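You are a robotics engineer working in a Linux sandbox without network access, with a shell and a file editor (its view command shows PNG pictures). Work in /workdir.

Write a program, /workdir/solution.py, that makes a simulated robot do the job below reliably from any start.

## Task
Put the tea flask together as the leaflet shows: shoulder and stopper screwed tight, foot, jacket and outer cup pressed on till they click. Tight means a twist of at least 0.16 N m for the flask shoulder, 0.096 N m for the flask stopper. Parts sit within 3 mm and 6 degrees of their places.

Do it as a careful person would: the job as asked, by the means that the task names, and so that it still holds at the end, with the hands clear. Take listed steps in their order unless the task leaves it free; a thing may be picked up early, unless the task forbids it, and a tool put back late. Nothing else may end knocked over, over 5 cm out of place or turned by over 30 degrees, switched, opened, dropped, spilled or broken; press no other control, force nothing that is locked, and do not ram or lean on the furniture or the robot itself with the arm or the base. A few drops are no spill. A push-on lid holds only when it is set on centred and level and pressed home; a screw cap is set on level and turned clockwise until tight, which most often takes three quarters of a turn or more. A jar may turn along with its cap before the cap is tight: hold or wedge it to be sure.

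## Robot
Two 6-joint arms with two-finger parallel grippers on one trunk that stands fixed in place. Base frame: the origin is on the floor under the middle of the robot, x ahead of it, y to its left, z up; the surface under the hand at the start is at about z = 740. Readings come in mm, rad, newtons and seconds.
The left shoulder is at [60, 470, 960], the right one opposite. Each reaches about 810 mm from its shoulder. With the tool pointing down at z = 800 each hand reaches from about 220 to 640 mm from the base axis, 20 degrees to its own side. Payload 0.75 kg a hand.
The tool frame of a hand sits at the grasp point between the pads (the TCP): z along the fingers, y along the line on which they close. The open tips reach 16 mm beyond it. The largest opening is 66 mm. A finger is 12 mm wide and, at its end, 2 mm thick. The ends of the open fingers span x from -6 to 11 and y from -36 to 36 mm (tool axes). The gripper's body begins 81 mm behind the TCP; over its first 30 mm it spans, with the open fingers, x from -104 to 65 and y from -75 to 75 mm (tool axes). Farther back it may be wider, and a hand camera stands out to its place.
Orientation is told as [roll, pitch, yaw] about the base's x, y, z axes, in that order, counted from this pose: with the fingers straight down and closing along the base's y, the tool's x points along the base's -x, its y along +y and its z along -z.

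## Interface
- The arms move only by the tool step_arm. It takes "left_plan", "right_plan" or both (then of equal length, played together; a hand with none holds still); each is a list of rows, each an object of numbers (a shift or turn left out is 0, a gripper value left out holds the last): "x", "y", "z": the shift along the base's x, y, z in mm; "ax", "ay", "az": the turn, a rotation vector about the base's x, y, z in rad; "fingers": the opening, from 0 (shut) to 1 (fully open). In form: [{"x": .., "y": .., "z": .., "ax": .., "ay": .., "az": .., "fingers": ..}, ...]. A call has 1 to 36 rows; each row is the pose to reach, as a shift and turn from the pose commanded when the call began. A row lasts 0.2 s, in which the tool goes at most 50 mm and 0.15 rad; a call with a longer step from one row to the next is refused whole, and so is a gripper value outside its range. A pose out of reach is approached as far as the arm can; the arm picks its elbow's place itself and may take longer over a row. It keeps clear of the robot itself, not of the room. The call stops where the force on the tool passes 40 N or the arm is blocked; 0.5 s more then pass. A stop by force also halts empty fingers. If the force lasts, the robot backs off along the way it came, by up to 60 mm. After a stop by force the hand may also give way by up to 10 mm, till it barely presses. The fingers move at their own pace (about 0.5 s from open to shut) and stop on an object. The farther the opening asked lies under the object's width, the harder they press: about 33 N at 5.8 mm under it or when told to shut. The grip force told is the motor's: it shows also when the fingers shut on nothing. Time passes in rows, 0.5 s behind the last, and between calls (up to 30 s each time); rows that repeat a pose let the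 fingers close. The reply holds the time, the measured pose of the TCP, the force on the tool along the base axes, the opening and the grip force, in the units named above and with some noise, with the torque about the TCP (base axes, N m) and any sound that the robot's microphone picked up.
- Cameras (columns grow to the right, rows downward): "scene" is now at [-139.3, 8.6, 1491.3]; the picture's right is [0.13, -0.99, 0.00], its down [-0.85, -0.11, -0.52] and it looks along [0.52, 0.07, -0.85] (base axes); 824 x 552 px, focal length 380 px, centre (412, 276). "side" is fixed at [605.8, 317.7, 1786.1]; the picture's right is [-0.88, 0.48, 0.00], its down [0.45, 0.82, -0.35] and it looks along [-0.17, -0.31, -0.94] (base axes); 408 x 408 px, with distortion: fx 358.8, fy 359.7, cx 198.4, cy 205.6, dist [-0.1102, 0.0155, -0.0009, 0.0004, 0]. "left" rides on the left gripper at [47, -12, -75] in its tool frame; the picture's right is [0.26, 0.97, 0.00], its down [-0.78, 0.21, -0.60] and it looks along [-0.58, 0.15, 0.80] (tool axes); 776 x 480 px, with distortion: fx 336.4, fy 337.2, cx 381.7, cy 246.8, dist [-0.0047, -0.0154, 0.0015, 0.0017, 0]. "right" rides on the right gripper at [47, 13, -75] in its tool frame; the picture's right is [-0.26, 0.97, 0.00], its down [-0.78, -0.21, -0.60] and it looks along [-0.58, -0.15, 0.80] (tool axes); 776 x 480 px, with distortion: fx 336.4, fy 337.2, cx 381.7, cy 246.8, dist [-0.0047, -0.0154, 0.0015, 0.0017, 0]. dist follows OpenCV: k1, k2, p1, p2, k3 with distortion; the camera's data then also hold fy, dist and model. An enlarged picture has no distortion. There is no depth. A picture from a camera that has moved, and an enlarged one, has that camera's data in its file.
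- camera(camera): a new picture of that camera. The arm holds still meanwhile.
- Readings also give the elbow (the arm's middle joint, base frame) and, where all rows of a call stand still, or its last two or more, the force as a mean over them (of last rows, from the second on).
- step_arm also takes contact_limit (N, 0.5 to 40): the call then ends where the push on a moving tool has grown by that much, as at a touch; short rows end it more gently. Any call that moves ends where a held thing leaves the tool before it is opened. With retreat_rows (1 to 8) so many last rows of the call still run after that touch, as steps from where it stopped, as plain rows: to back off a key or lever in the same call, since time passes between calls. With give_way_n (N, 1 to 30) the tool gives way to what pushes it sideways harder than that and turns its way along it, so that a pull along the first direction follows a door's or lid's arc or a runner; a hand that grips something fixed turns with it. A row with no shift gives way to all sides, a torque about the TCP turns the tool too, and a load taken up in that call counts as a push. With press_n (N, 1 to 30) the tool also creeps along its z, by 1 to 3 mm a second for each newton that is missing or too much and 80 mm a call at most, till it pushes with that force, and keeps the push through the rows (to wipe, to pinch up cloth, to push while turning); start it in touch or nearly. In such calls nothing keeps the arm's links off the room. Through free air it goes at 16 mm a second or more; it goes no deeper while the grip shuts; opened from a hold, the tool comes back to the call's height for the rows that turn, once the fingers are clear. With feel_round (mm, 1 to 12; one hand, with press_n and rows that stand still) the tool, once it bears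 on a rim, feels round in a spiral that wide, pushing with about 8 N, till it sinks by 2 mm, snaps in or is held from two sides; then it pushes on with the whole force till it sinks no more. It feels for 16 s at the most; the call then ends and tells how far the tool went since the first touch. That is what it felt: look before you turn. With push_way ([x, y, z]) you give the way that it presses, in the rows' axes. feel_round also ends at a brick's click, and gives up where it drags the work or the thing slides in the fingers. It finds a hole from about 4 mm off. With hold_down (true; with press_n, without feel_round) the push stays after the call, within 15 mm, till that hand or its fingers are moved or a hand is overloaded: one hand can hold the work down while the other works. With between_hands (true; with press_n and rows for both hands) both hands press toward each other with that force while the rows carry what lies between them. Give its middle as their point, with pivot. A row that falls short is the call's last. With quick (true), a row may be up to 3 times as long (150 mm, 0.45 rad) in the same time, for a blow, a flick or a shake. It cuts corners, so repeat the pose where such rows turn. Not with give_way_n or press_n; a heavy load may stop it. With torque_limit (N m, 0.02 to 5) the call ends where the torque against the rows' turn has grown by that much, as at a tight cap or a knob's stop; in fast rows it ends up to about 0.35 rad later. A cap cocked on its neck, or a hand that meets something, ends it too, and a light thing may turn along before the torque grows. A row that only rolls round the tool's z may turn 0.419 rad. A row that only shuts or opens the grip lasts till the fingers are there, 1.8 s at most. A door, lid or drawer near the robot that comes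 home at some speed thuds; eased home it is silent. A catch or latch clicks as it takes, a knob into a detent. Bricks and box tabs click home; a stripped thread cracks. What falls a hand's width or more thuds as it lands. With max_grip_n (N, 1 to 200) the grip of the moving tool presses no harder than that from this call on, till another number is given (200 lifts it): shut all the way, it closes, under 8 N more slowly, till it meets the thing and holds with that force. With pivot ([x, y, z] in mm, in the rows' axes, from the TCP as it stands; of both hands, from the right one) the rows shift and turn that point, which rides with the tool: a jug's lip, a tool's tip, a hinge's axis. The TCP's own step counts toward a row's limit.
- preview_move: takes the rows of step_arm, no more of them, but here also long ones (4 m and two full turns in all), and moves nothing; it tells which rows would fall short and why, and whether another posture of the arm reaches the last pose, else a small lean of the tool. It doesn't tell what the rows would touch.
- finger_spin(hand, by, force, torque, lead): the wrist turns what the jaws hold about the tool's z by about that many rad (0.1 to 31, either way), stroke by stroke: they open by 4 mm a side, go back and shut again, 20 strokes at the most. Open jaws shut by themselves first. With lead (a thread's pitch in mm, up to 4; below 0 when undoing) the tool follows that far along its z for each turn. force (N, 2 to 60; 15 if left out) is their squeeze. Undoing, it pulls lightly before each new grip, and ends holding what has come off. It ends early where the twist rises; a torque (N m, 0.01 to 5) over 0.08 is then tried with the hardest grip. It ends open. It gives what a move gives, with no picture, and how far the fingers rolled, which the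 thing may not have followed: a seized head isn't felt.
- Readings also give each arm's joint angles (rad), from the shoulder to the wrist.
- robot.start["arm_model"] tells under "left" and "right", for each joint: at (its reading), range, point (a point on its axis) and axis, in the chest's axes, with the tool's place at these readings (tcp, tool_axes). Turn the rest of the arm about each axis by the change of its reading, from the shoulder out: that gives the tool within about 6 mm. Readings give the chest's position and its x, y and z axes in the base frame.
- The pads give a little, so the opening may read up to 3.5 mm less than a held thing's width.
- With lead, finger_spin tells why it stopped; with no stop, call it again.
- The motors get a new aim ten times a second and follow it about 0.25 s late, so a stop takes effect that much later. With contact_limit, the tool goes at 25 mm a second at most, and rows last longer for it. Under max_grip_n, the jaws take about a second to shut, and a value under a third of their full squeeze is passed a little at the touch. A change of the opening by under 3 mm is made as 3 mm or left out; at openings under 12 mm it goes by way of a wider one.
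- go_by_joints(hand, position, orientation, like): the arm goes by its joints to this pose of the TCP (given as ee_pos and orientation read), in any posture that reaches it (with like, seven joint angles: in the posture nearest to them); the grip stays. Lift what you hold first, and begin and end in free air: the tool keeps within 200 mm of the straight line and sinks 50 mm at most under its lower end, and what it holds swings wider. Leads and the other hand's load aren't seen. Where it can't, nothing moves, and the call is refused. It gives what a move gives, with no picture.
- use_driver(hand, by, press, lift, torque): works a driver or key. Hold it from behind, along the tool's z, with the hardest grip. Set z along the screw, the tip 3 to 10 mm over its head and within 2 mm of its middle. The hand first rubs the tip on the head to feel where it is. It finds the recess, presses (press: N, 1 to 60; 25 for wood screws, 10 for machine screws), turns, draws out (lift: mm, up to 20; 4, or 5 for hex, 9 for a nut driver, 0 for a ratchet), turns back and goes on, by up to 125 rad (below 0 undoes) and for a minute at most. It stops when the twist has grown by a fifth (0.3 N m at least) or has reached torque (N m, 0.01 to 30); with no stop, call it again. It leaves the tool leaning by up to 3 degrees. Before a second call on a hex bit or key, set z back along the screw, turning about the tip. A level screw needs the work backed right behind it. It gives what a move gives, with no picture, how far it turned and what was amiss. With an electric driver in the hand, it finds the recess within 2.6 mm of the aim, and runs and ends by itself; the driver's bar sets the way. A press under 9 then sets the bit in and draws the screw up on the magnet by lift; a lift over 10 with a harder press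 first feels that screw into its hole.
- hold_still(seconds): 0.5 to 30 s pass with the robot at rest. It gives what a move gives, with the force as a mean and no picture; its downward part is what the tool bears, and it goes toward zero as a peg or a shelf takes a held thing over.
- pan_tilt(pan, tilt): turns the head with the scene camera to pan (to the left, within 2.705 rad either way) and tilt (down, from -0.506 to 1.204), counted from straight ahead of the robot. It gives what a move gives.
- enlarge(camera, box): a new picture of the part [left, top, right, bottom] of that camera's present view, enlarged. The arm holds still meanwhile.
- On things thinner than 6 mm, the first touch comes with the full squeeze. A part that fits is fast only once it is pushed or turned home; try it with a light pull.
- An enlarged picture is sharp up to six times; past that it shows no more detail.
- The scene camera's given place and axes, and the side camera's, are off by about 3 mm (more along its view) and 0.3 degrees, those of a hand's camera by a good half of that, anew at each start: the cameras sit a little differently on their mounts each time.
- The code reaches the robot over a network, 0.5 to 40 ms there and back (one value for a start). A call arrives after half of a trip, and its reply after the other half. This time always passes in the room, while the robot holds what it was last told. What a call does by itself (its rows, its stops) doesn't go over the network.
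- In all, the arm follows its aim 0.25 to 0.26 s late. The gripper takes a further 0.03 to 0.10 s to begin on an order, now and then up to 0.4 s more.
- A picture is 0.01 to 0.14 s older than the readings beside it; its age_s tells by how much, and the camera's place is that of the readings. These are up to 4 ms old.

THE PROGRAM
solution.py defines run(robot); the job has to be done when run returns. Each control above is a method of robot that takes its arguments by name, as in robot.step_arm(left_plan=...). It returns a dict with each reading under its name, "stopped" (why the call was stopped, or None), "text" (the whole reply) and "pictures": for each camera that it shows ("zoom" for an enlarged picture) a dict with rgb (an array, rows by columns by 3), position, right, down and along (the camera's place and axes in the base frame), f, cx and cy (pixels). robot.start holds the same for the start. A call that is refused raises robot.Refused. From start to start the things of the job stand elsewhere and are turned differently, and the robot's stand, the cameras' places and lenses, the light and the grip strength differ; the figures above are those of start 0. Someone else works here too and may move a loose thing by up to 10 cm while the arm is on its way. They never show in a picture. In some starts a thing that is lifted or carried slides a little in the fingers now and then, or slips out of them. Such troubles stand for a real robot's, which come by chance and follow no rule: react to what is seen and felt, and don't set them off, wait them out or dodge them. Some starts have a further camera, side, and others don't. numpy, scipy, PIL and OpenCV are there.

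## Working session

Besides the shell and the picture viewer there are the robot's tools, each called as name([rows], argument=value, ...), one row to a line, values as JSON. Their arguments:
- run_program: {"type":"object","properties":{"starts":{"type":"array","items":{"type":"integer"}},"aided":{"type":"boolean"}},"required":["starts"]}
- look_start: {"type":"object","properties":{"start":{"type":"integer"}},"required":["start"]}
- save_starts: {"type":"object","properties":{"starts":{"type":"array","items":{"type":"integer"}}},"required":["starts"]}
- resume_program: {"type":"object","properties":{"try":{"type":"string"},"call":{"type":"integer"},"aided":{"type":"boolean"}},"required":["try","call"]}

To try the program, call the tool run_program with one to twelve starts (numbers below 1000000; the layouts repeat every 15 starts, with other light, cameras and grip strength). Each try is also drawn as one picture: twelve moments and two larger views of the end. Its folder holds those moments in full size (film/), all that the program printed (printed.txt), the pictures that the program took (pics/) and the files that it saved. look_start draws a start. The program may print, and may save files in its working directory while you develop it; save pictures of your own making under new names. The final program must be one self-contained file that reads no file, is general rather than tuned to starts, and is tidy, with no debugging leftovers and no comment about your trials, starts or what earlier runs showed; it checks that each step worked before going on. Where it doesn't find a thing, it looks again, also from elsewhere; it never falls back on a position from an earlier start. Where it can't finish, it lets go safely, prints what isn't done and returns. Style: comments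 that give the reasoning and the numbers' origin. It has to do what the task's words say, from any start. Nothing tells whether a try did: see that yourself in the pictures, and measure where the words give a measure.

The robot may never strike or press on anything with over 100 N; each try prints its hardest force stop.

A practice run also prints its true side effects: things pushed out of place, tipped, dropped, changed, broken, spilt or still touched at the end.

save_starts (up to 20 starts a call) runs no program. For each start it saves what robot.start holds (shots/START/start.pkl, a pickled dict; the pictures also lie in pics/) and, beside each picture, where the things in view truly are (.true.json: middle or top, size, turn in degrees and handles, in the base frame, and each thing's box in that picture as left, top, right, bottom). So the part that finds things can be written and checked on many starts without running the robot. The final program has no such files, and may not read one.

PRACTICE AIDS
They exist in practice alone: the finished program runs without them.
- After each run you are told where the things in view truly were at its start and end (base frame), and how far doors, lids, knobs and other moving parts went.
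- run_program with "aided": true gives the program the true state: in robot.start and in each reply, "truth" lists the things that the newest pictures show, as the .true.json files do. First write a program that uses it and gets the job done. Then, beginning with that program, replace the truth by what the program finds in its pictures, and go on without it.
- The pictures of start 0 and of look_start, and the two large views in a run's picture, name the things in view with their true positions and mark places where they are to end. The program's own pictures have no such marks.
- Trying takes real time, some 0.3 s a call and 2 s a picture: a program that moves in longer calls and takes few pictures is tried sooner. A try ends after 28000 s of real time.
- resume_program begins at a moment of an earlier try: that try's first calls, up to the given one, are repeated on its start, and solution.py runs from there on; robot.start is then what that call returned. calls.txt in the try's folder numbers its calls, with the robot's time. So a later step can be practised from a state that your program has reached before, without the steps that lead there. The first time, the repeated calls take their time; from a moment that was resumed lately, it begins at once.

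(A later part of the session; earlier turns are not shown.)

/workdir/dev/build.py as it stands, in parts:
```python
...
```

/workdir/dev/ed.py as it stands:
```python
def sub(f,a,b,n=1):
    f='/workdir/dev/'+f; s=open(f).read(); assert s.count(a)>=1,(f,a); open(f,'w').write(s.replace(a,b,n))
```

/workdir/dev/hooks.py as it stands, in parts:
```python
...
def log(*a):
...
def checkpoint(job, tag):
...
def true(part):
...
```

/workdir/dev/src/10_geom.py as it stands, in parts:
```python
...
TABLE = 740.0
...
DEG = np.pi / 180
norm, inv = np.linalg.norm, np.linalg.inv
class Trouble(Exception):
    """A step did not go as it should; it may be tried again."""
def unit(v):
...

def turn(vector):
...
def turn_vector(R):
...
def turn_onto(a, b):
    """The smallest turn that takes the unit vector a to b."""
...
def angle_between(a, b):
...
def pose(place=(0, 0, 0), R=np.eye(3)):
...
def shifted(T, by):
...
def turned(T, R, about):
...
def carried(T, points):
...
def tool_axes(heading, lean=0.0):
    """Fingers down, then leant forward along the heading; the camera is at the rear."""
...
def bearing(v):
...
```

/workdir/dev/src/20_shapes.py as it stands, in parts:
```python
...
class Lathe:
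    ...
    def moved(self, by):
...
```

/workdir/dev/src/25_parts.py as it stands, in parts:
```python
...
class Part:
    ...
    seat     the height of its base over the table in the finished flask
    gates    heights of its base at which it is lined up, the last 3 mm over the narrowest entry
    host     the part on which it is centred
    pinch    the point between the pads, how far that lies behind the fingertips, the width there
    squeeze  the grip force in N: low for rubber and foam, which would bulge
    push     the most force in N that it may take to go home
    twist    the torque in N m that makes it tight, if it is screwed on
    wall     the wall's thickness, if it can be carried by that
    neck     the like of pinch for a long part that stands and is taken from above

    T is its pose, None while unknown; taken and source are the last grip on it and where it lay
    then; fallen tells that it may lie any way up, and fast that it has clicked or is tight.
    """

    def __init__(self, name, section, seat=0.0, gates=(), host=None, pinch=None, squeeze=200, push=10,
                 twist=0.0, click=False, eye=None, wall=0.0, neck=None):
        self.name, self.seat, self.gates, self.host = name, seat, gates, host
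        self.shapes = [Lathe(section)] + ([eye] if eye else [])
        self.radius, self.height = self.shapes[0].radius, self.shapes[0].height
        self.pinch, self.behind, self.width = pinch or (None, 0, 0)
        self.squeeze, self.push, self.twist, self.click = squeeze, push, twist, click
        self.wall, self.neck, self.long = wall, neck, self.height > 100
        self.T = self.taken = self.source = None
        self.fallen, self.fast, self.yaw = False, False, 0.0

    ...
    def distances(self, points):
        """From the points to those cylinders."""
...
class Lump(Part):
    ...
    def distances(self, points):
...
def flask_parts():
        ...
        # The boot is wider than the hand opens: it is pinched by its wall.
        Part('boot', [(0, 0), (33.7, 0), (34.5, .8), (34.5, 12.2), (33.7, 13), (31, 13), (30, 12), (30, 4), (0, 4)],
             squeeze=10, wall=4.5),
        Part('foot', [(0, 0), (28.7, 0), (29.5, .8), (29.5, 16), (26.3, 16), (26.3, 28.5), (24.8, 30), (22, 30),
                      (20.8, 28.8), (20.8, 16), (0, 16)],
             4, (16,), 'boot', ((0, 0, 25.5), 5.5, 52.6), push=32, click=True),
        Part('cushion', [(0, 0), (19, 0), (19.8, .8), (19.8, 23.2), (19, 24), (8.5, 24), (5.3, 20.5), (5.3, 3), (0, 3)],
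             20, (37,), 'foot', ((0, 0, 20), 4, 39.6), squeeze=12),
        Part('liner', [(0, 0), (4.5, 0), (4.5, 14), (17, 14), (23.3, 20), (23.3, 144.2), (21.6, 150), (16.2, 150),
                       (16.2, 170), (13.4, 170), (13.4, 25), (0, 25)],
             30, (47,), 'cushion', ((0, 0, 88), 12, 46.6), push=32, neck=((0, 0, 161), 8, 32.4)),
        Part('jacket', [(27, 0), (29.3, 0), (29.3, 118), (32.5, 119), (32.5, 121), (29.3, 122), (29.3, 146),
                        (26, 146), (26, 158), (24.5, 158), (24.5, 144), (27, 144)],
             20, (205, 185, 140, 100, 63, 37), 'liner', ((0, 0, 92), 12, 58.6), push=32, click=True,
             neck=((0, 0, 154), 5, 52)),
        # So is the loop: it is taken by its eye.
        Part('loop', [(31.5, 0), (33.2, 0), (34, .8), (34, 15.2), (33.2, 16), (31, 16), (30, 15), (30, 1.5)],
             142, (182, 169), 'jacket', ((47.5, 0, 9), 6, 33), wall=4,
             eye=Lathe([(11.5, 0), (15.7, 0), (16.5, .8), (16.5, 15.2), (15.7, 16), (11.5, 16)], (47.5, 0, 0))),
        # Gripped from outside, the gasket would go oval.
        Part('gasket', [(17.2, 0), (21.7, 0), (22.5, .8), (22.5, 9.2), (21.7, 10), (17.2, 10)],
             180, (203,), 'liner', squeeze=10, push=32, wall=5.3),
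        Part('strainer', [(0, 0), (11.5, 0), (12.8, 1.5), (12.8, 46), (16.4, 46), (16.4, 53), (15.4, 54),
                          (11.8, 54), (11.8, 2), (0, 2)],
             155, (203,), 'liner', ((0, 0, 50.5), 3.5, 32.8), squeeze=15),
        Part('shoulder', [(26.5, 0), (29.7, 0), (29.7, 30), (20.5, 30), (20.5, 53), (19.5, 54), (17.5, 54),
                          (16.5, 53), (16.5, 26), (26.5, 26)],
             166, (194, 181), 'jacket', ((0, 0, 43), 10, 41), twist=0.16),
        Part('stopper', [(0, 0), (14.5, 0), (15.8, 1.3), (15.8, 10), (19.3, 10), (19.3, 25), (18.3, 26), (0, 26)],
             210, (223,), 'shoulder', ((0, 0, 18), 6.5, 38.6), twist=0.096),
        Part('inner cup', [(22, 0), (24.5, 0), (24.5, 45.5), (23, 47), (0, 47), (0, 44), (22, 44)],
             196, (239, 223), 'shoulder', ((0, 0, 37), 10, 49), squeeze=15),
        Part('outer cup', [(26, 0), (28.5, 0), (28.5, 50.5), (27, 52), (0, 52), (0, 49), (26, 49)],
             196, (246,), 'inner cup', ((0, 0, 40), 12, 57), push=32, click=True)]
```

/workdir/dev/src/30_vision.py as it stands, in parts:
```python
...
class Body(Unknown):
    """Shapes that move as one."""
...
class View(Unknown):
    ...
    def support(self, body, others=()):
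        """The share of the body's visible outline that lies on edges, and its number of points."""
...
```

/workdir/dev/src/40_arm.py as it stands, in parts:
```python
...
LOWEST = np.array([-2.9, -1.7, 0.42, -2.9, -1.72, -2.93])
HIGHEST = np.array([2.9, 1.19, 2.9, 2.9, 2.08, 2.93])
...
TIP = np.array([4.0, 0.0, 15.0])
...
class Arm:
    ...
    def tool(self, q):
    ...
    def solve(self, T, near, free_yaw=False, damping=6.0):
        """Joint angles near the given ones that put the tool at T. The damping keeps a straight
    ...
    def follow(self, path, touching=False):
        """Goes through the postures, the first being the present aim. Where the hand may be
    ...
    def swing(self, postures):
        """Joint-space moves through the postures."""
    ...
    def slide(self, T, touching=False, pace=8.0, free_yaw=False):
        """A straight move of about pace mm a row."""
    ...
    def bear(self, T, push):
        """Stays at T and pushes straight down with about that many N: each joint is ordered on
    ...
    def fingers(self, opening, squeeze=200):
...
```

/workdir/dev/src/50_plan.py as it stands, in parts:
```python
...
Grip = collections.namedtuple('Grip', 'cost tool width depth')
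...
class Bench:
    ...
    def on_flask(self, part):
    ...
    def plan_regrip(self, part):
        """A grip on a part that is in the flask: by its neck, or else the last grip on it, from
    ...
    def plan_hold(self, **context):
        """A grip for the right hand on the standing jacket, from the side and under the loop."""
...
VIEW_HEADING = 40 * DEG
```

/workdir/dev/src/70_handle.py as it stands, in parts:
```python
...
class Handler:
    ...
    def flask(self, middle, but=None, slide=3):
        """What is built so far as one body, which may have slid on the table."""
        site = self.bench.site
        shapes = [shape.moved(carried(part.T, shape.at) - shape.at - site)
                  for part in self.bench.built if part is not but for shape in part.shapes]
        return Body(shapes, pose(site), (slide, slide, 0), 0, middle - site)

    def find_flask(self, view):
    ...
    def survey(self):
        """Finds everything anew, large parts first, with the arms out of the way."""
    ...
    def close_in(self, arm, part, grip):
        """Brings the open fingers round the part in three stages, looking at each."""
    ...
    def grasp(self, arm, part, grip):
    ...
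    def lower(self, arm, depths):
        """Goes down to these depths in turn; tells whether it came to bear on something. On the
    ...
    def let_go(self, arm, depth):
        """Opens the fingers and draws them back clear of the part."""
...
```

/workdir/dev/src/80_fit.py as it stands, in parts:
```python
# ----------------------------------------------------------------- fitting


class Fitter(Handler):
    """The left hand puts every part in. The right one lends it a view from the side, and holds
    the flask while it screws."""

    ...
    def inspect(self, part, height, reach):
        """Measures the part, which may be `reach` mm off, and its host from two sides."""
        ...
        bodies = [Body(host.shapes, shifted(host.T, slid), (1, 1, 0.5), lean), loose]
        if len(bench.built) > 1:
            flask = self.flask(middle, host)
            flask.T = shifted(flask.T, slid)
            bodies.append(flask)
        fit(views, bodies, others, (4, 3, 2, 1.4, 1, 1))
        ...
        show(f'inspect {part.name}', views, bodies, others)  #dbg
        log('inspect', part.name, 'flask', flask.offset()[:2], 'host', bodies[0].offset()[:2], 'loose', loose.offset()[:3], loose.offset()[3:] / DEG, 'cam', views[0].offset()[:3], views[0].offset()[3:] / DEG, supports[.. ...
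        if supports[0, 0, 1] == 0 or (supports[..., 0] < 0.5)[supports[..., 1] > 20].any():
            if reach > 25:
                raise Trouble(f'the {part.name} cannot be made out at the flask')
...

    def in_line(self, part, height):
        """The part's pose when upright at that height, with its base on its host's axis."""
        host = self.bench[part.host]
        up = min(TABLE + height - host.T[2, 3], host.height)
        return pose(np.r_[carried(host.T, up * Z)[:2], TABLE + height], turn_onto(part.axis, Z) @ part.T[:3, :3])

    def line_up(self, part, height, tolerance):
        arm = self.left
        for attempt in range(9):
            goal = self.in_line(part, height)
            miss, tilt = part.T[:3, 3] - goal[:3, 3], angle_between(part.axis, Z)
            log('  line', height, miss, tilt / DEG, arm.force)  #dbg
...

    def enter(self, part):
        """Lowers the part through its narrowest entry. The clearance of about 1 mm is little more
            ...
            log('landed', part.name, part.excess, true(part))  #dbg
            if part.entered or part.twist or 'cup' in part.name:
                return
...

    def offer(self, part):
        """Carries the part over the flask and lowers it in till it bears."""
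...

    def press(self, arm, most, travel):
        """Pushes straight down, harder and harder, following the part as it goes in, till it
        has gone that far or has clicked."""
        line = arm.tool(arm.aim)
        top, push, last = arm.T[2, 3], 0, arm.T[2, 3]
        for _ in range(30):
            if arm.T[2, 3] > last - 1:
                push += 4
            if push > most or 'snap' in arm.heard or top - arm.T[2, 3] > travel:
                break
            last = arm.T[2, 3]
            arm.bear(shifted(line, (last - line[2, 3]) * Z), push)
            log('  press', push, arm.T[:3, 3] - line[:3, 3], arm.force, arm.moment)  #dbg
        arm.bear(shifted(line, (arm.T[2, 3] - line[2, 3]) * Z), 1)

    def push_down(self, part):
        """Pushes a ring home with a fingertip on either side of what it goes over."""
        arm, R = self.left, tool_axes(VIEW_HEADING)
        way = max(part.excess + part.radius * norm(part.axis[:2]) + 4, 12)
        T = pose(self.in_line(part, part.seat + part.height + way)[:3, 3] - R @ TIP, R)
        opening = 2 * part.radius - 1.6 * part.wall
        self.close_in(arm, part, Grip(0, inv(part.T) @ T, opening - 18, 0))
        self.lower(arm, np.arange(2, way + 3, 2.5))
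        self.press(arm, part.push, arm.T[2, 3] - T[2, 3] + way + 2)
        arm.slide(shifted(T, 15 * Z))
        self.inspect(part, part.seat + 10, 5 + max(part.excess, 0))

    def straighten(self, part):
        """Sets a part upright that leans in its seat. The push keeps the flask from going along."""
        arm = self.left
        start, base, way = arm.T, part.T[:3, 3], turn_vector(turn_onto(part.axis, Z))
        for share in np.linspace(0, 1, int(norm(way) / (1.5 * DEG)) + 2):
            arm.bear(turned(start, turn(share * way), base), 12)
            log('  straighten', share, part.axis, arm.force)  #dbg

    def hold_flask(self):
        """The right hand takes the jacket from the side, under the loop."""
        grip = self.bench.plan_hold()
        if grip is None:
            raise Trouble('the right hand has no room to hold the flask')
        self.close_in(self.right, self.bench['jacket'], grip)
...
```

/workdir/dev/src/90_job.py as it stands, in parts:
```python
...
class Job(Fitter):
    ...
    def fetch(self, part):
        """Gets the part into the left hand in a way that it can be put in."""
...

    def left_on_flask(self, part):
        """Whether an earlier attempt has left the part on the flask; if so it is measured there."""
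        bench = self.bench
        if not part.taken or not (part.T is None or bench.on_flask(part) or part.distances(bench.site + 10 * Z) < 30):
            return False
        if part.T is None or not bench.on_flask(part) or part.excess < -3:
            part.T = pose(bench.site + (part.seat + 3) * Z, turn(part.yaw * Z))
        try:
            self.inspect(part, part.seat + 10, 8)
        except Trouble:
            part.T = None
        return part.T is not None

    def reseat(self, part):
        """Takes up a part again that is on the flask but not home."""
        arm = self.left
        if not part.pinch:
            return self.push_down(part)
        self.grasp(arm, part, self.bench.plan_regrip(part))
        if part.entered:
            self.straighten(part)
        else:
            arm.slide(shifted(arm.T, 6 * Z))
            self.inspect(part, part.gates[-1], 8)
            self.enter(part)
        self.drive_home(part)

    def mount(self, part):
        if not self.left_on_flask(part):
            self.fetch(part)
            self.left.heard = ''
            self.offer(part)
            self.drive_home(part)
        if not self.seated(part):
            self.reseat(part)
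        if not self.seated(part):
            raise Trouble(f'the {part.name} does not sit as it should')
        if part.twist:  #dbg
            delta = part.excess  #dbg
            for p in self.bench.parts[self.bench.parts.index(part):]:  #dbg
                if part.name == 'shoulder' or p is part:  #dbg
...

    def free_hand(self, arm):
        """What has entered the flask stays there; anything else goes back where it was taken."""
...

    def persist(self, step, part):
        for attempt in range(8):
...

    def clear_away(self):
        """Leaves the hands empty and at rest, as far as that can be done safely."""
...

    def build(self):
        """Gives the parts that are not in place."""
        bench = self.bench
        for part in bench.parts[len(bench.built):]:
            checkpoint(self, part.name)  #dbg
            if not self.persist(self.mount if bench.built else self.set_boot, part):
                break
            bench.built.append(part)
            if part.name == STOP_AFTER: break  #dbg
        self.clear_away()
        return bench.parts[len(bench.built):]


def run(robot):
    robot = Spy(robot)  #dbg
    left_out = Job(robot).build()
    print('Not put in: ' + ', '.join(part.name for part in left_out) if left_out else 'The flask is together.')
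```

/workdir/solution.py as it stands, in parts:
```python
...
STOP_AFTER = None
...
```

View /workdir/pics/a.png

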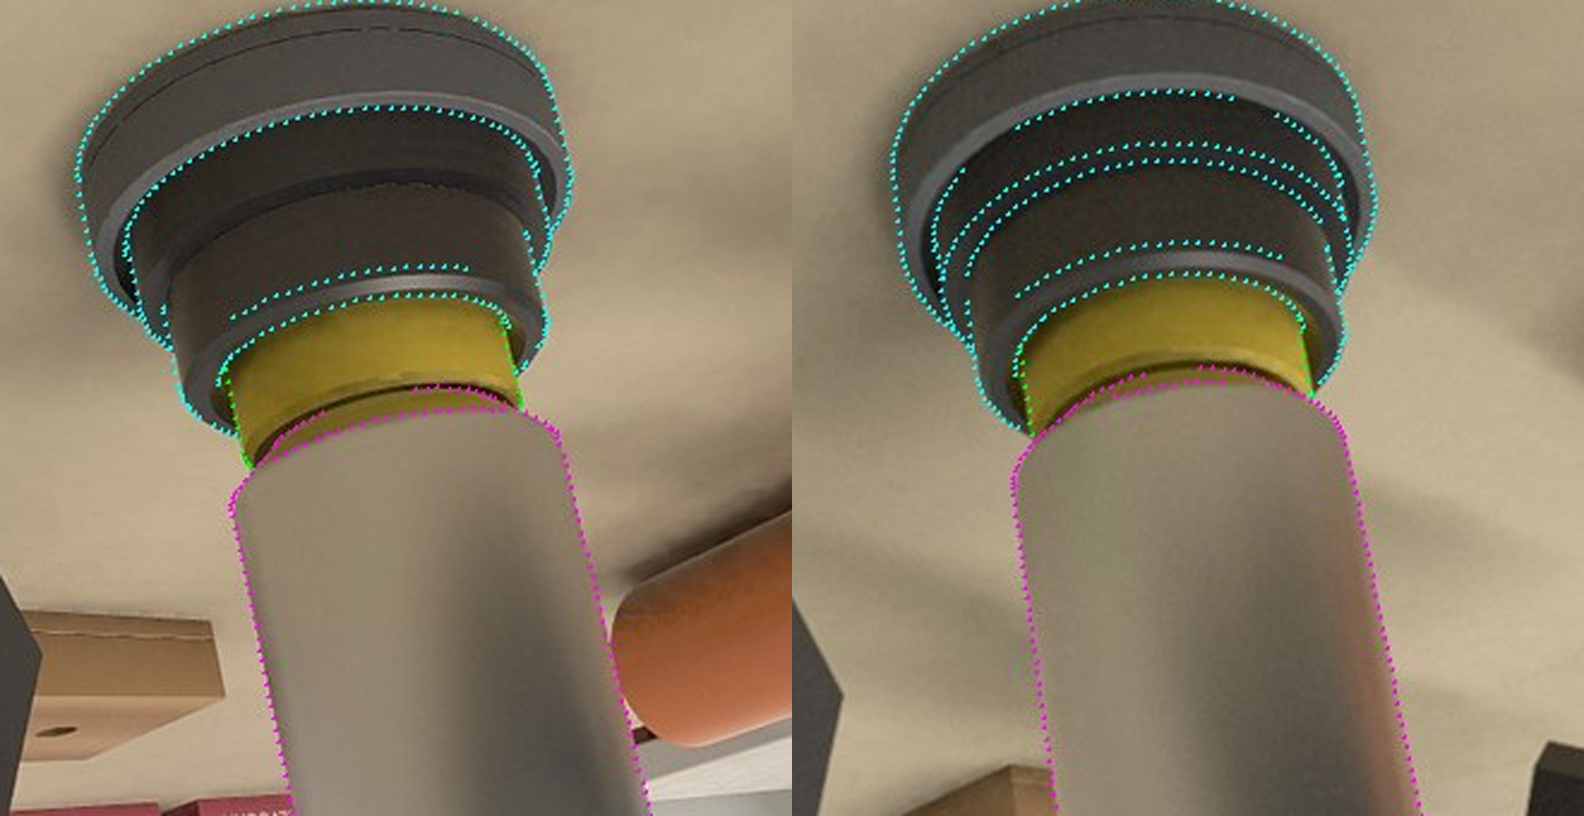

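```bash
cd /workdir/dev && cp -r src bak/src_025 && python3 - <<'E'
from ed import sub
P='src/25_parts.py'
sub(P,"""    neck     the like of pinch for a long part that stands and is taken from above
""","""    neck     the like of pinch for a long part that stands and is taken from above
    prod     the opening at which two fingertips can push it down from above
""")
sub(P,"eye=None, wall=0.0, neck=None):","eye=None, wall=0.0, neck=None, prod=0.0):")
sub(P,"self.wall, self.neck, self.long = wall, neck, self.height > 100","self.wall, self.neck, self.prod, self.long = wall, neck, prod, self.height > 100")
sub(P,"(4.5, 14), (17, 14), (23.3, 20),","(4.5, 15), (17, 15), (23.3, 21),")
sub(P,"((47.5, 0, 9), 6, 33), wall=4,","((47.5, 0, 9), 6, 33), wall=4, prod=62,")
sub(P,"push=32, wall=5.3),","push=32, wall=5.3, prod=36.5),")
sub(P,"210, (223,), 'shoulder'","211, (224,), 'shoulder'")
sub(P,"196, (239, 223), 'shoulder'","195.5, (240, 223), 'shoulder'")
sub(P,"196, (246,), 'inner cup', ((0, 0, 40), 12, 57), push=32, click=True)]","195, (246,), 'inner cup', ((0, 0, 40), 12, 57), push=32, click=True, prod=26)]")

H='src/70_handle.py'
sub(H,'''        """What is built so far as one body, which may have slid on the table."""
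        site = self.bench.site
        shapes = [shape.moved(carried(part.T, shape.at) - shape.at - site)
                  for part in self.bench.built if part is not but for shape in part.shapes]
        return Body(shapes, pose(site), (slide, slide, 0), 0, middle - site)
''','''        """What is built so far as one body, which leans as its last part does and may have slid."""
        parts = [part for part in self.bench.built if part is not but]
        T = pose(self.bench.site, turn_onto(Z, parts[-1].axis))
        shapes = [shape.moved(carried(inv(T) @ part.T, shape.at) - shape.at) for part in parts for shape in part.shapes]
        return Body(shapes, T, (slide, slide, 0), 0, carried(inv(T), middle))
''')

F='src/80_fit.py'
s=open(F).read()
a=s.index("    def in_line(self"); b=s.index("    def line_up(self")
s=s[:a]+'''    def in_line(self, part, height):
        """The part's pose at that height, in line with its host. The liner may lean a little:
        what goes over it follows the line from its mouth to the foot."""
        host = self.bench[part.host]
        top = carried(host.T, host.height * Z)
        axis = unit(top - self.bench['foot'].T[:3, 3]) if host.name == 'liner' else Z
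        base = top + min(TABLE + height - top[2], 0) * axis
        return pose(np.r_[base[:2], TABLE + height], turn_onto(part.axis, axis) @ part.T[:3, :3])

'''+s[b:]
a=s.index("    def press(self"); 
s=s[:a]+'''    def press(self, arm, most, travel):
        """Pushes straight down, harder and harder, following the part as it goes in, till it
        has gone that far or has clicked. The reading is kept clear of the 40 N that stop the arm."""
        line = arm.tool(arm.aim)
        top, push, last = arm.T[2, 3], 0, arm.T[2, 3]
        for _ in range(30):
            if arm.T[2, 3] > last - 1:
                push += 3.5
            if push > most or arm.force[2] > 31 or 'snap' in arm.heard or top - arm.T[2, 3] > travel:
                break
            last = arm.T[2, 3]
            arm.bear(shifted(line, (last - line[2, 3]) * Z), push)
            log('  press', push, arm.T[:3, 3] - line[:3, 3], arm.force)  #dbg
        arm.bear(shifted(line, (arm.T[2, 3] - line[2, 3]) * Z), 1)

    def push_down(self, part):
        """Pushes a part home with two fingertips, one on either side of its axis. A ring that is
        held at one side cocks and jams; pushed like this it slides."""
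        arm, R = self.left, tool_axes(VIEW_HEADING)
        way = max(part.excess + part.radius * norm(part.axis[:2]) + 4, 12)
        T = pose(self.in_line(part, part.seat + part.height + way)[:3, 3] - R @ TIP, R)
        self.close_in(arm, part, Grip(0, inv(part.T) @ T, part.prod - 18, 0))
        self.lower(arm, np.arange(2, way + 3, 2.5))
        self.press(arm, part.push, arm.T[2, 3] - T[2, 3] + way + 2)
        part.fast = part.click and 'snap' in arm.heard
        arm.slide(shifted(T, 15 * Z))
        reach, part.T = 5 + max(part.excess, 0), self.in_line(part, part.seat)
        self.inspect(part, part.seat + 10, reach)

    def straighten(self, part):
        """Sets a long part upright that leans in its seat. The push keeps the flask from going along."""
        arm = self.left
        start, base, way = arm.T, part.T[:3, 3], turn_vector(turn_onto(part.axis, Z))
        for share in np.linspace(0, 1, int(norm(way) / (1.5 * DEG)) + 2):
            arm.bear(turned(start, turn(share * way), base), 12)
            log('  straighten', share, part.axis, arm.force)  #dbg

    def hold_flask(self):
        """The right hand takes the jacket from the side, under the loop."""
        grip = self.bench.plan_hold()
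        if grip is None:
            raise Trouble('the right hand has no room to hold the flask')
        self.grasp(self.right, self.bench['jacket'], grip)
        self.right.held = None

    def screw(self, part):
        """Turns the part in with the wrist, following the thread down, while the right hand holds
        the flask. The wrist's friction reads as up to 0.08 N m; the twist is to be twice the one
        asked on top of that. It rises by up to 2.5 N m a rad, so the last steps are small."""
        arm, to_go = self.left, 2 * np.pi * part.excess / PITCH
        self.hold_flask()
        arm.held, part.fast = None, False
        while not part.fast and to_go > -5:
            step = 0.25 if to_go > 2.5 and arm.moment[2] < 0.14 else 0.1
            if arm.aim[5] + step > HIGHEST[5]:
                arm.fingers(part.width + 12)
                arm.swing([np.r_[arm.aim[:5], LOWEST[5] + 0.1]])
                arm.fingers(0)
            q = arm.solve(shifted(arm.tool(arm.aim), -PITCH * step / (2 * np.pi) * Z), arm.aim)
            arm.follow([arm.aim, q + step * np.eye(6)[5]], touching=True)
            part.fast, to_go = arm.moment[2] > 2 * part.twist + 0.08, to_go - step
            if arm.moment[2] > 0.13: log('  turn', to_go, arm.q[5], arm.force, arm.moment[2])  #dbg
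        arm.fingers(part.width + 12)
        self.let_go(self.right, 40)

    def drive_home(self, part):
        """Screws or presses the part that has entered to its seat, and lets it go."""
        arm = self.left
        if part.twist:
            self.screw(part)
        elif part.click:
            self.press(arm, part.push, part.excess + 8)
            part.fast = 'snap' in arm.heard
        elif part.excess > 1.5 and not part.wall:
            # Not quite all the way: once it is home the fingers would slide, and let it lean over.
            self.press(arm, part.push, part.excess - 1.2)
        self.let_go(arm, part.taken.depth + (20 if part.long else 0))
        self.inspect(part, part.seat + 10, 6 + abs(part.excess))

    def seated(self, part):
        """The task allows 3 mm and 6 degrees; the pictures are good to about 1 mm and 1 degree.
        The liner has to stand straighter than that, for the jacket to go over it."""
        aside, tilt = norm((part.T - self.in_line(part, part.seat))[:2, 3]), angle_between(part.axis, Z)
        log('seated?', part.name, aside, part.excess, tilt / DEG, part.fast, true(part))  #dbg
        if part.click or part.twist:
            return part.fast and abs(part.excess) < 3
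        return aside < 2.5 and abs(part.excess) < 2.3 and tilt < (1.4 if part.long else 5) * DEG
'''
s=s.replace("""            miss, tilt = part.T[:3, 3] - goal[:3, 3], angle_between(part.axis, Z)""","""            miss, tilt = part.T[:3, 3] - goal[:3, 3], angle_between(part.axis, goal[:3, 2])""")
s=s.replace("if part.entered or part.twist or 'cup' in part.name:","if part.entered:")
s=s.replace("""# ----------------------------------------------------------------- fitting

""","""# ----------------------------------------------------------------- fitting

# Both threads go down 4 mm a turn, for a turn and a half.
PITCH = 4.0

""")
s=s.replace("""        if supports[0, 0, 1] == 0 or (supports[..., 0] < 0.5)[supports[..., 1] > 20].any():""","""        if supports[0, 0, 1] == 0 or (supports[..., 0] < 0.5)[supports[..., 1] > 20].any():""")
s=s.replace("""supports[..., 1].ravel().astype(int))  #dbg""","""supports[..., 1].ravel().astype(int), 'H', np.array([v.support(bodies[0], bodies + others) for v in views]).ravel(), angle_between(bodies[0].T[:3, 2], Z) / DEG)  #dbg""")
open(F,'w').write(s)

J='src/90_job.py'
s=open(J).read()
a=s.index("    def left_on_flask"); b=s.index("    def free_hand")
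s=s[:a]+'''    def left_on_flask(self, part):
        """Whether an earlier attempt has left the part on the flask; if so it is measured there."""
        bench = self.bench
        if not part.taken or not (part.T is None or bench.on_flask(part) or part.distances(bench.site + 10 * Z) < 30):
            return False
        if part.T is None or not bench.on_flask(part) or part.excess < -3:
            part.T = pose(bench.site + (part.seat + 3) * Z, turn(part.yaw * Z))
        try:
            self.inspect(part, part.seat + 10, 8 + abs(part.excess))
        except Trouble:
            part.T = None
        return part.T is not None

    def reseat(self, part):
        """Goes back to a part that is on the flask but not home."""
        arm = self.left
        if part.prod and (part.entered or not part.pinch):
            return self.push_down(part)
        self.grasp(arm, part, self.bench.plan_regrip(part))
        if not part.entered:
            arm.slide(shifted(arm.T, 6 * Z))
            self.inspect(part, part.gates[-1], 8)
            self.enter(part)
        elif part.long:
            self.straighten(part)
        self.drive_home(part)

    def mount(self, part):
        if not self.left_on_flask(part):
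            self.fetch(part)
            self.left.heard = ''
            self.offer(part)
            self.drive_home(part)
        for attempt in itertools.count():
            if self.seated(part):
                break
            if attempt == 2:
                raise Trouble(f'the {part.name} does not sit as it should')
            self.reseat(part)
        # Every part but the liner comes to rest level, and the jacket sets that upright too.
        if part.name != 'liner':
            part.T = turned(part.T, turn_onto(part.axis, Z), part.centre)
        part.T = shifted(part.T, -part.excess * Z)
        if part.name == 'jacket':
            self.bench['liner'].T = shifted(part.T, (self.bench['liner'].seat - part.seat) * Z)

'''+s[b:]
a=s.index("    def persist"); b=s.index("    def clear_away")
s=s[:a]+'''    def recover(self):
        """A jacket that has been taken off again may have left the liner askew: that step is gone over."""
        bench = self.bench
        for arm in self.arms:
            self.free_hand(arm)
        jacket = bench['jacket']
        if bench.built[-1:] == [bench['liner']] and jacket.offered and not (jacket.T is not None and bench.on_flask(jacket)):
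            bench.built.pop()
            jacket.offered = False

'''+s[b:]
a=s.index("    def build(self)"); b=s.index("def run(robot)")
s=s[:a]+'''    def build(self):
        """Gives the parts that are not in place."""
        bench, troubles, troubled = self.bench, collections.Counter(), False
        while len(bench.built) < len(bench.parts) and max(troubles.values(), default=0) < 8:
            try:
                if troubled:
                    self.recover()
                if troubled or not bench.built:
                    self.survey()
                part, troubled = bench.parts[len(bench.built)], False
                checkpoint(self, part.name)  #dbg
                (self.mount if bench.built else self.set_boot)(part)
                bench.built.append(part)
                if part.name == STOP_AFTER: break  #dbg
            except (Trouble, self.robot.Refused) as trouble:
                part, troubled = bench.parts[len(bench.built)], True
                troubles[part] += 1
                print(f'{part.name}: {trouble}')
                log('TROUBLE', part.name, trouble)  #dbg
        self.clear_away()
        return bench.parts[len(bench.built):]


'''+s[b:]
open(J,'w').write(s)
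E
grep -n "taken\|\.yaw" src/*.py | cut -c1-150; sed -n 1,60p dry.py
```

```text
src/25_parts.py:16:    neck     the like of pinch for a long part that stands and is taken from above
src/25_parts.py:19:    T is its pose, None while unknown; taken and source are the last grip on it and where it lay
src/25_parts.py:31:        self.T = self.taken = self.source = None
src/25_parts.py:32:        self.fallen, self.fast, self.yaw = False, False, 0.0
src/25_parts.py:102:        # So is the loop: it is taken by its eye.
src/40_arm.py:127:        same from place to place. So the offsets for a new posture are taken from that."""
src/50_plan.py:95:    lumps   other, low things        walls  the ground taken by tall things, as a tree of points
src/50_plan.py:248:        T = self.mounting(part, inv(part.taken.tool), away=[part], alone=True)[0]
src/50_plan.py:253:        return part.taken
src/60_survey.py:150:        """What is neither table nor part: low lumps, and the ground taken by the tall things
src/70_handle.py:87:            # What was on the flask, or where the flask now hides it, is taken to be there still.
src/70_handle.py:194:        arm.held, arm.grip, part.taken = part, inv(arm.T) @ part.T, grip
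src/70_handle.py:245:        self.let_go(arm, part.taken.depth)
src/80_fit.py:112:        part.yaw = bearing(goal[:, 0])
src/80_fit.py:198:        self.let_go(arm, part.taken.depth + (20 if part.long else 0))
src/90_job.py:48:        if not part.taken or not (part.T is None or bench.on_flask(part) or part.distances(bench.site + 10 * Z) < 30):
src/90_job.py:51:            part.T = pose(bench.site + (part.seat + 3) * Z, turn(part.yaw * Z))
src/90_job.py:92:        """What has entered the flask stays there; anything else goes back where it was taken."""
src/90_job.py:104:        """A jacket that has been taken off again may have left the liner askew: that step is gone over."""
"""Kinematic dry run of the planner: python3 dry.py n1 n2 ... (>=100: random layouts)"""
from off import *
import json,time,traceback
def layout(n):
    if n<15:
        S={}
        for f in sorted(glob.glob(f'/workdir/shots/{n}/pics/*.true.json')):
            d=json.load(open(f))
            for t in (d if isinstance(d,list) else d.get('things',d)): S[t['name']]=t
        return S
    r=np.random.default_rng(n); base=layout(n%15); S={k:v for k,v in base.items() if k not in dbg.TRUE.values() or k=='liner block'}
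    pool=np.array([t['centre'][:2] for m in range(15) for k,t in layout(m).items() if k in dbg.TRUE.values() and k!='liner block'])
    placed=[pillar(S.get('liner block',dict(centre=[610,340]))['centre'],45,24)]; W=walls(S)
    for p in sorted(flask_parts(),key=lambda p:-p.height):
        while True:
            xy=pool[r.integers(len(pool))]+r.normal(size=2)*25
            t=dict(name=dbg.TRUE[p.name],centre=[*xy,740+(p.radius if p.long else p.height/2)],yaw=r.uniform(-180,180),tilt=90*p.long)
            p.T=dbg.true_pose(t,p.height); P=carried(p.T,p.skin())
            if 255<xy[0]<760 and P[:,0].min()>195 and W.query(P[:,:2])[0].min()>25 and min(o.distances(P).min() for o in placed)>18: break
        placed.append(p); S[t['name']]=t
    return S
REAL=pickle.load(open('/workdir/dev/walls.pkl','rb'))
def walls(S):
    c=S.get('flask leaflet',dict(centre=[760,-110]))['centre']
    return cKDTree([(x,y) for x in range(int(c[0])-95,1000,8) for y in range(int(c[1])-215,int(c[1])+215,8)]+[(x,y) for x in range(835,900,8) for y in range(405,740,8)])
def send(s,orders,fingers=None,**k):
    s.order=s.read=np.array(orders[-1])
    if fingers is not None: s.opening=fingers or s.want
    if s.held: s.held.T=s.T@s.grip
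    if ((s.read<LOWEST-.1)|(s.read>HIGHEST+.1)).any(): EV.append(f'LIMIT {s.name} {s.read}')
def settle(s,q): s.order=s.read=s.aim=q
Arm.send,Arm.settle,Arm.lag=send,settle,lambda s,q:0*q
class FE:
    def __init__(s,robot,arms): s.mounts={a.name:inv(a.read_pose)@camera_pose(robot.start['pictures'][a.name]) for a in arms}
    def calibrate(s,a): pass
G['Eyes']=FE; G['checkpoint']=lambda j,t:lg('==== checkpoint',t); EV=[]; rng=np.random.default_rng(0)
def lg(*a):
    if a[0]=='ferry': EV.append(f'{a[1]}:{a[2][0]}{a[4]:.0f}')
    if a[0]=='TROUBLE': EV.append(f'!!{a[1]}: {a[2]}')
    if V and a[0] in('ferry','TROUBLE','==== checkpoint'): print(*a)
G['log']=lg; G['print']=lambda *a:None; V=os.environ.get('V')
class Dry(Job):
    def survey(s):
        b=s.bench
        for a in s.arms: s.rest(a)
        if b.walls is None:
            for p in b.parts: p.T=dbg.true_pose(s.S[dbg.TRUE[p.name]],p.height)
            b.lumps=[Lump(np.array([(1,1),(1,-1),(-1,1),(-1,-1)])*36.+s.S.get('liner block',dict(centre=[610,340]))['centre'][:2],25)]; b.walls=walls(s.S)
            if s.n in REAL: b.lumps=[Lump(l,25) for l in REAL[s.n]['lumps']]; b.walls=cKDTree(REAL[s.n]['walls'])
    def glance(s): pass
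    def sight(s,*a): pass
    def check_grip(s,a): pass
    def locate(s,p): p.T=shifted(p.T,np.r_[rng.normal(size=2)*8,0])
    def close_in(s,arm,part,grip): arm.want=grip.width; Job.close_in(s,arm,part,grip)
    def inspect(s,part,height,reach): s.watch(height)
    def lower(s,arm,depths):
        p=arm.held
        if p: arm.slide(shifted(arm.T,-(p.excess if s.bench.on_flask(p) else 14)*Z))
        return True
    def press(s,arm,*a): arm.heard='snap'
```

```bash
cd /workdir/dev && python3 - <<'E'
from ed import sub
P='src/25_parts.py'
sub(P,"""        self.T = self.taken = self.source = None
        self.fallen, self.fast, self.yaw = False, False, 0.0""","""        self.T = self.taken = self.source = self.goal = None
        self.fallen = self.fast = False""")
sub(P,"""    then; fallen tells that it may lie any way up, and fast that it has clicked or is tight.""","""    then; goal is its pose at the flask's base, once it has been carried there; fallen tells that
    it may lie any way up, and fast that it has clicked or is tight.""")
sub('src/80_fit.py',"        part.yaw = bearing(goal[:, 0])\n","        part.goal = goal\n")
J='src/90_job.py'
sub(J,"if not part.taken or not (","if part.goal is None or not (")
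sub(J,"turn(part.yaw * Z))","part.goal[:3, :3])")
sub(J,"""and jacket.offered and not (jacket.T is not None and bench.on_flask(jacket)):
            bench.built.pop()
            jacket.offered = False""","""and jacket.goal is not None and (jacket.T is None or not bench.on_flask(jacket)):
            bench.built.pop()
            jacket.goal = None""")
E
sed -n 60,90p dry.py; cat dr.sh; python3 build.py && ./dr.sh 0 14
```

```text
    def press(s,arm,*a): arm.heard='snap'
    def screw(s,part): s.hold_flask(); s.let_go(s.right,40); part.fast=True
    def persist(s,step,part):
        try:
            if part is s.bench.parts[0]: s.survey()
            step(part); return True
        except Trouble as e: lg('TROUBLE',part.name,e); return False
def dry(n):
    EV.clear(); t=time.process_time(); f=Fake(); f.Refused=ZeroDivisionError; j=Dry(f); j.S=layout(n); j.n=n
    out=j.build(); print(n,'OK' if not out else 'FAIL',f'{time.process_time()-t:.0f}s',j.bench.site[:2].round(),len(EV),' '.join(EV),flush=True); return j
if __name__=='__main__':
    for n in sys.argv[1:]:
        try: dry(int(n))
        except Exception: print(n,traceback.format_exc()[-500:]); break
#!/bin/bash
export OMP_NUM_THREADS=1 OPENBLAS_NUM_THREADS=1
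a=();b=();i=0; for n in "$@"; do if ((i++%2)); then a+=($n); else b+=($n); fi; done
python3 dry.py "${a[@]}" > /tmp/d1.txt & python3 dry.py "${b[@]}" > /tmp/d2.txt; wait; sort -n /tmp/d1.txt /tmp/d2.txt | cut -c1-330
2156 lines
0 OK 10s [ 331.00   89.00] 6 boot:l12 cushion:l37 loop:r37 gasket:r0 stopper:r43 inner cup:r0
14 OK 43s [ 341.00  119.00] 8 boot:l0 foot:l12 shoulder:l0 jacket:l41 loop:l0 strainer:r22 stopper:r0 inner cup:r0
```

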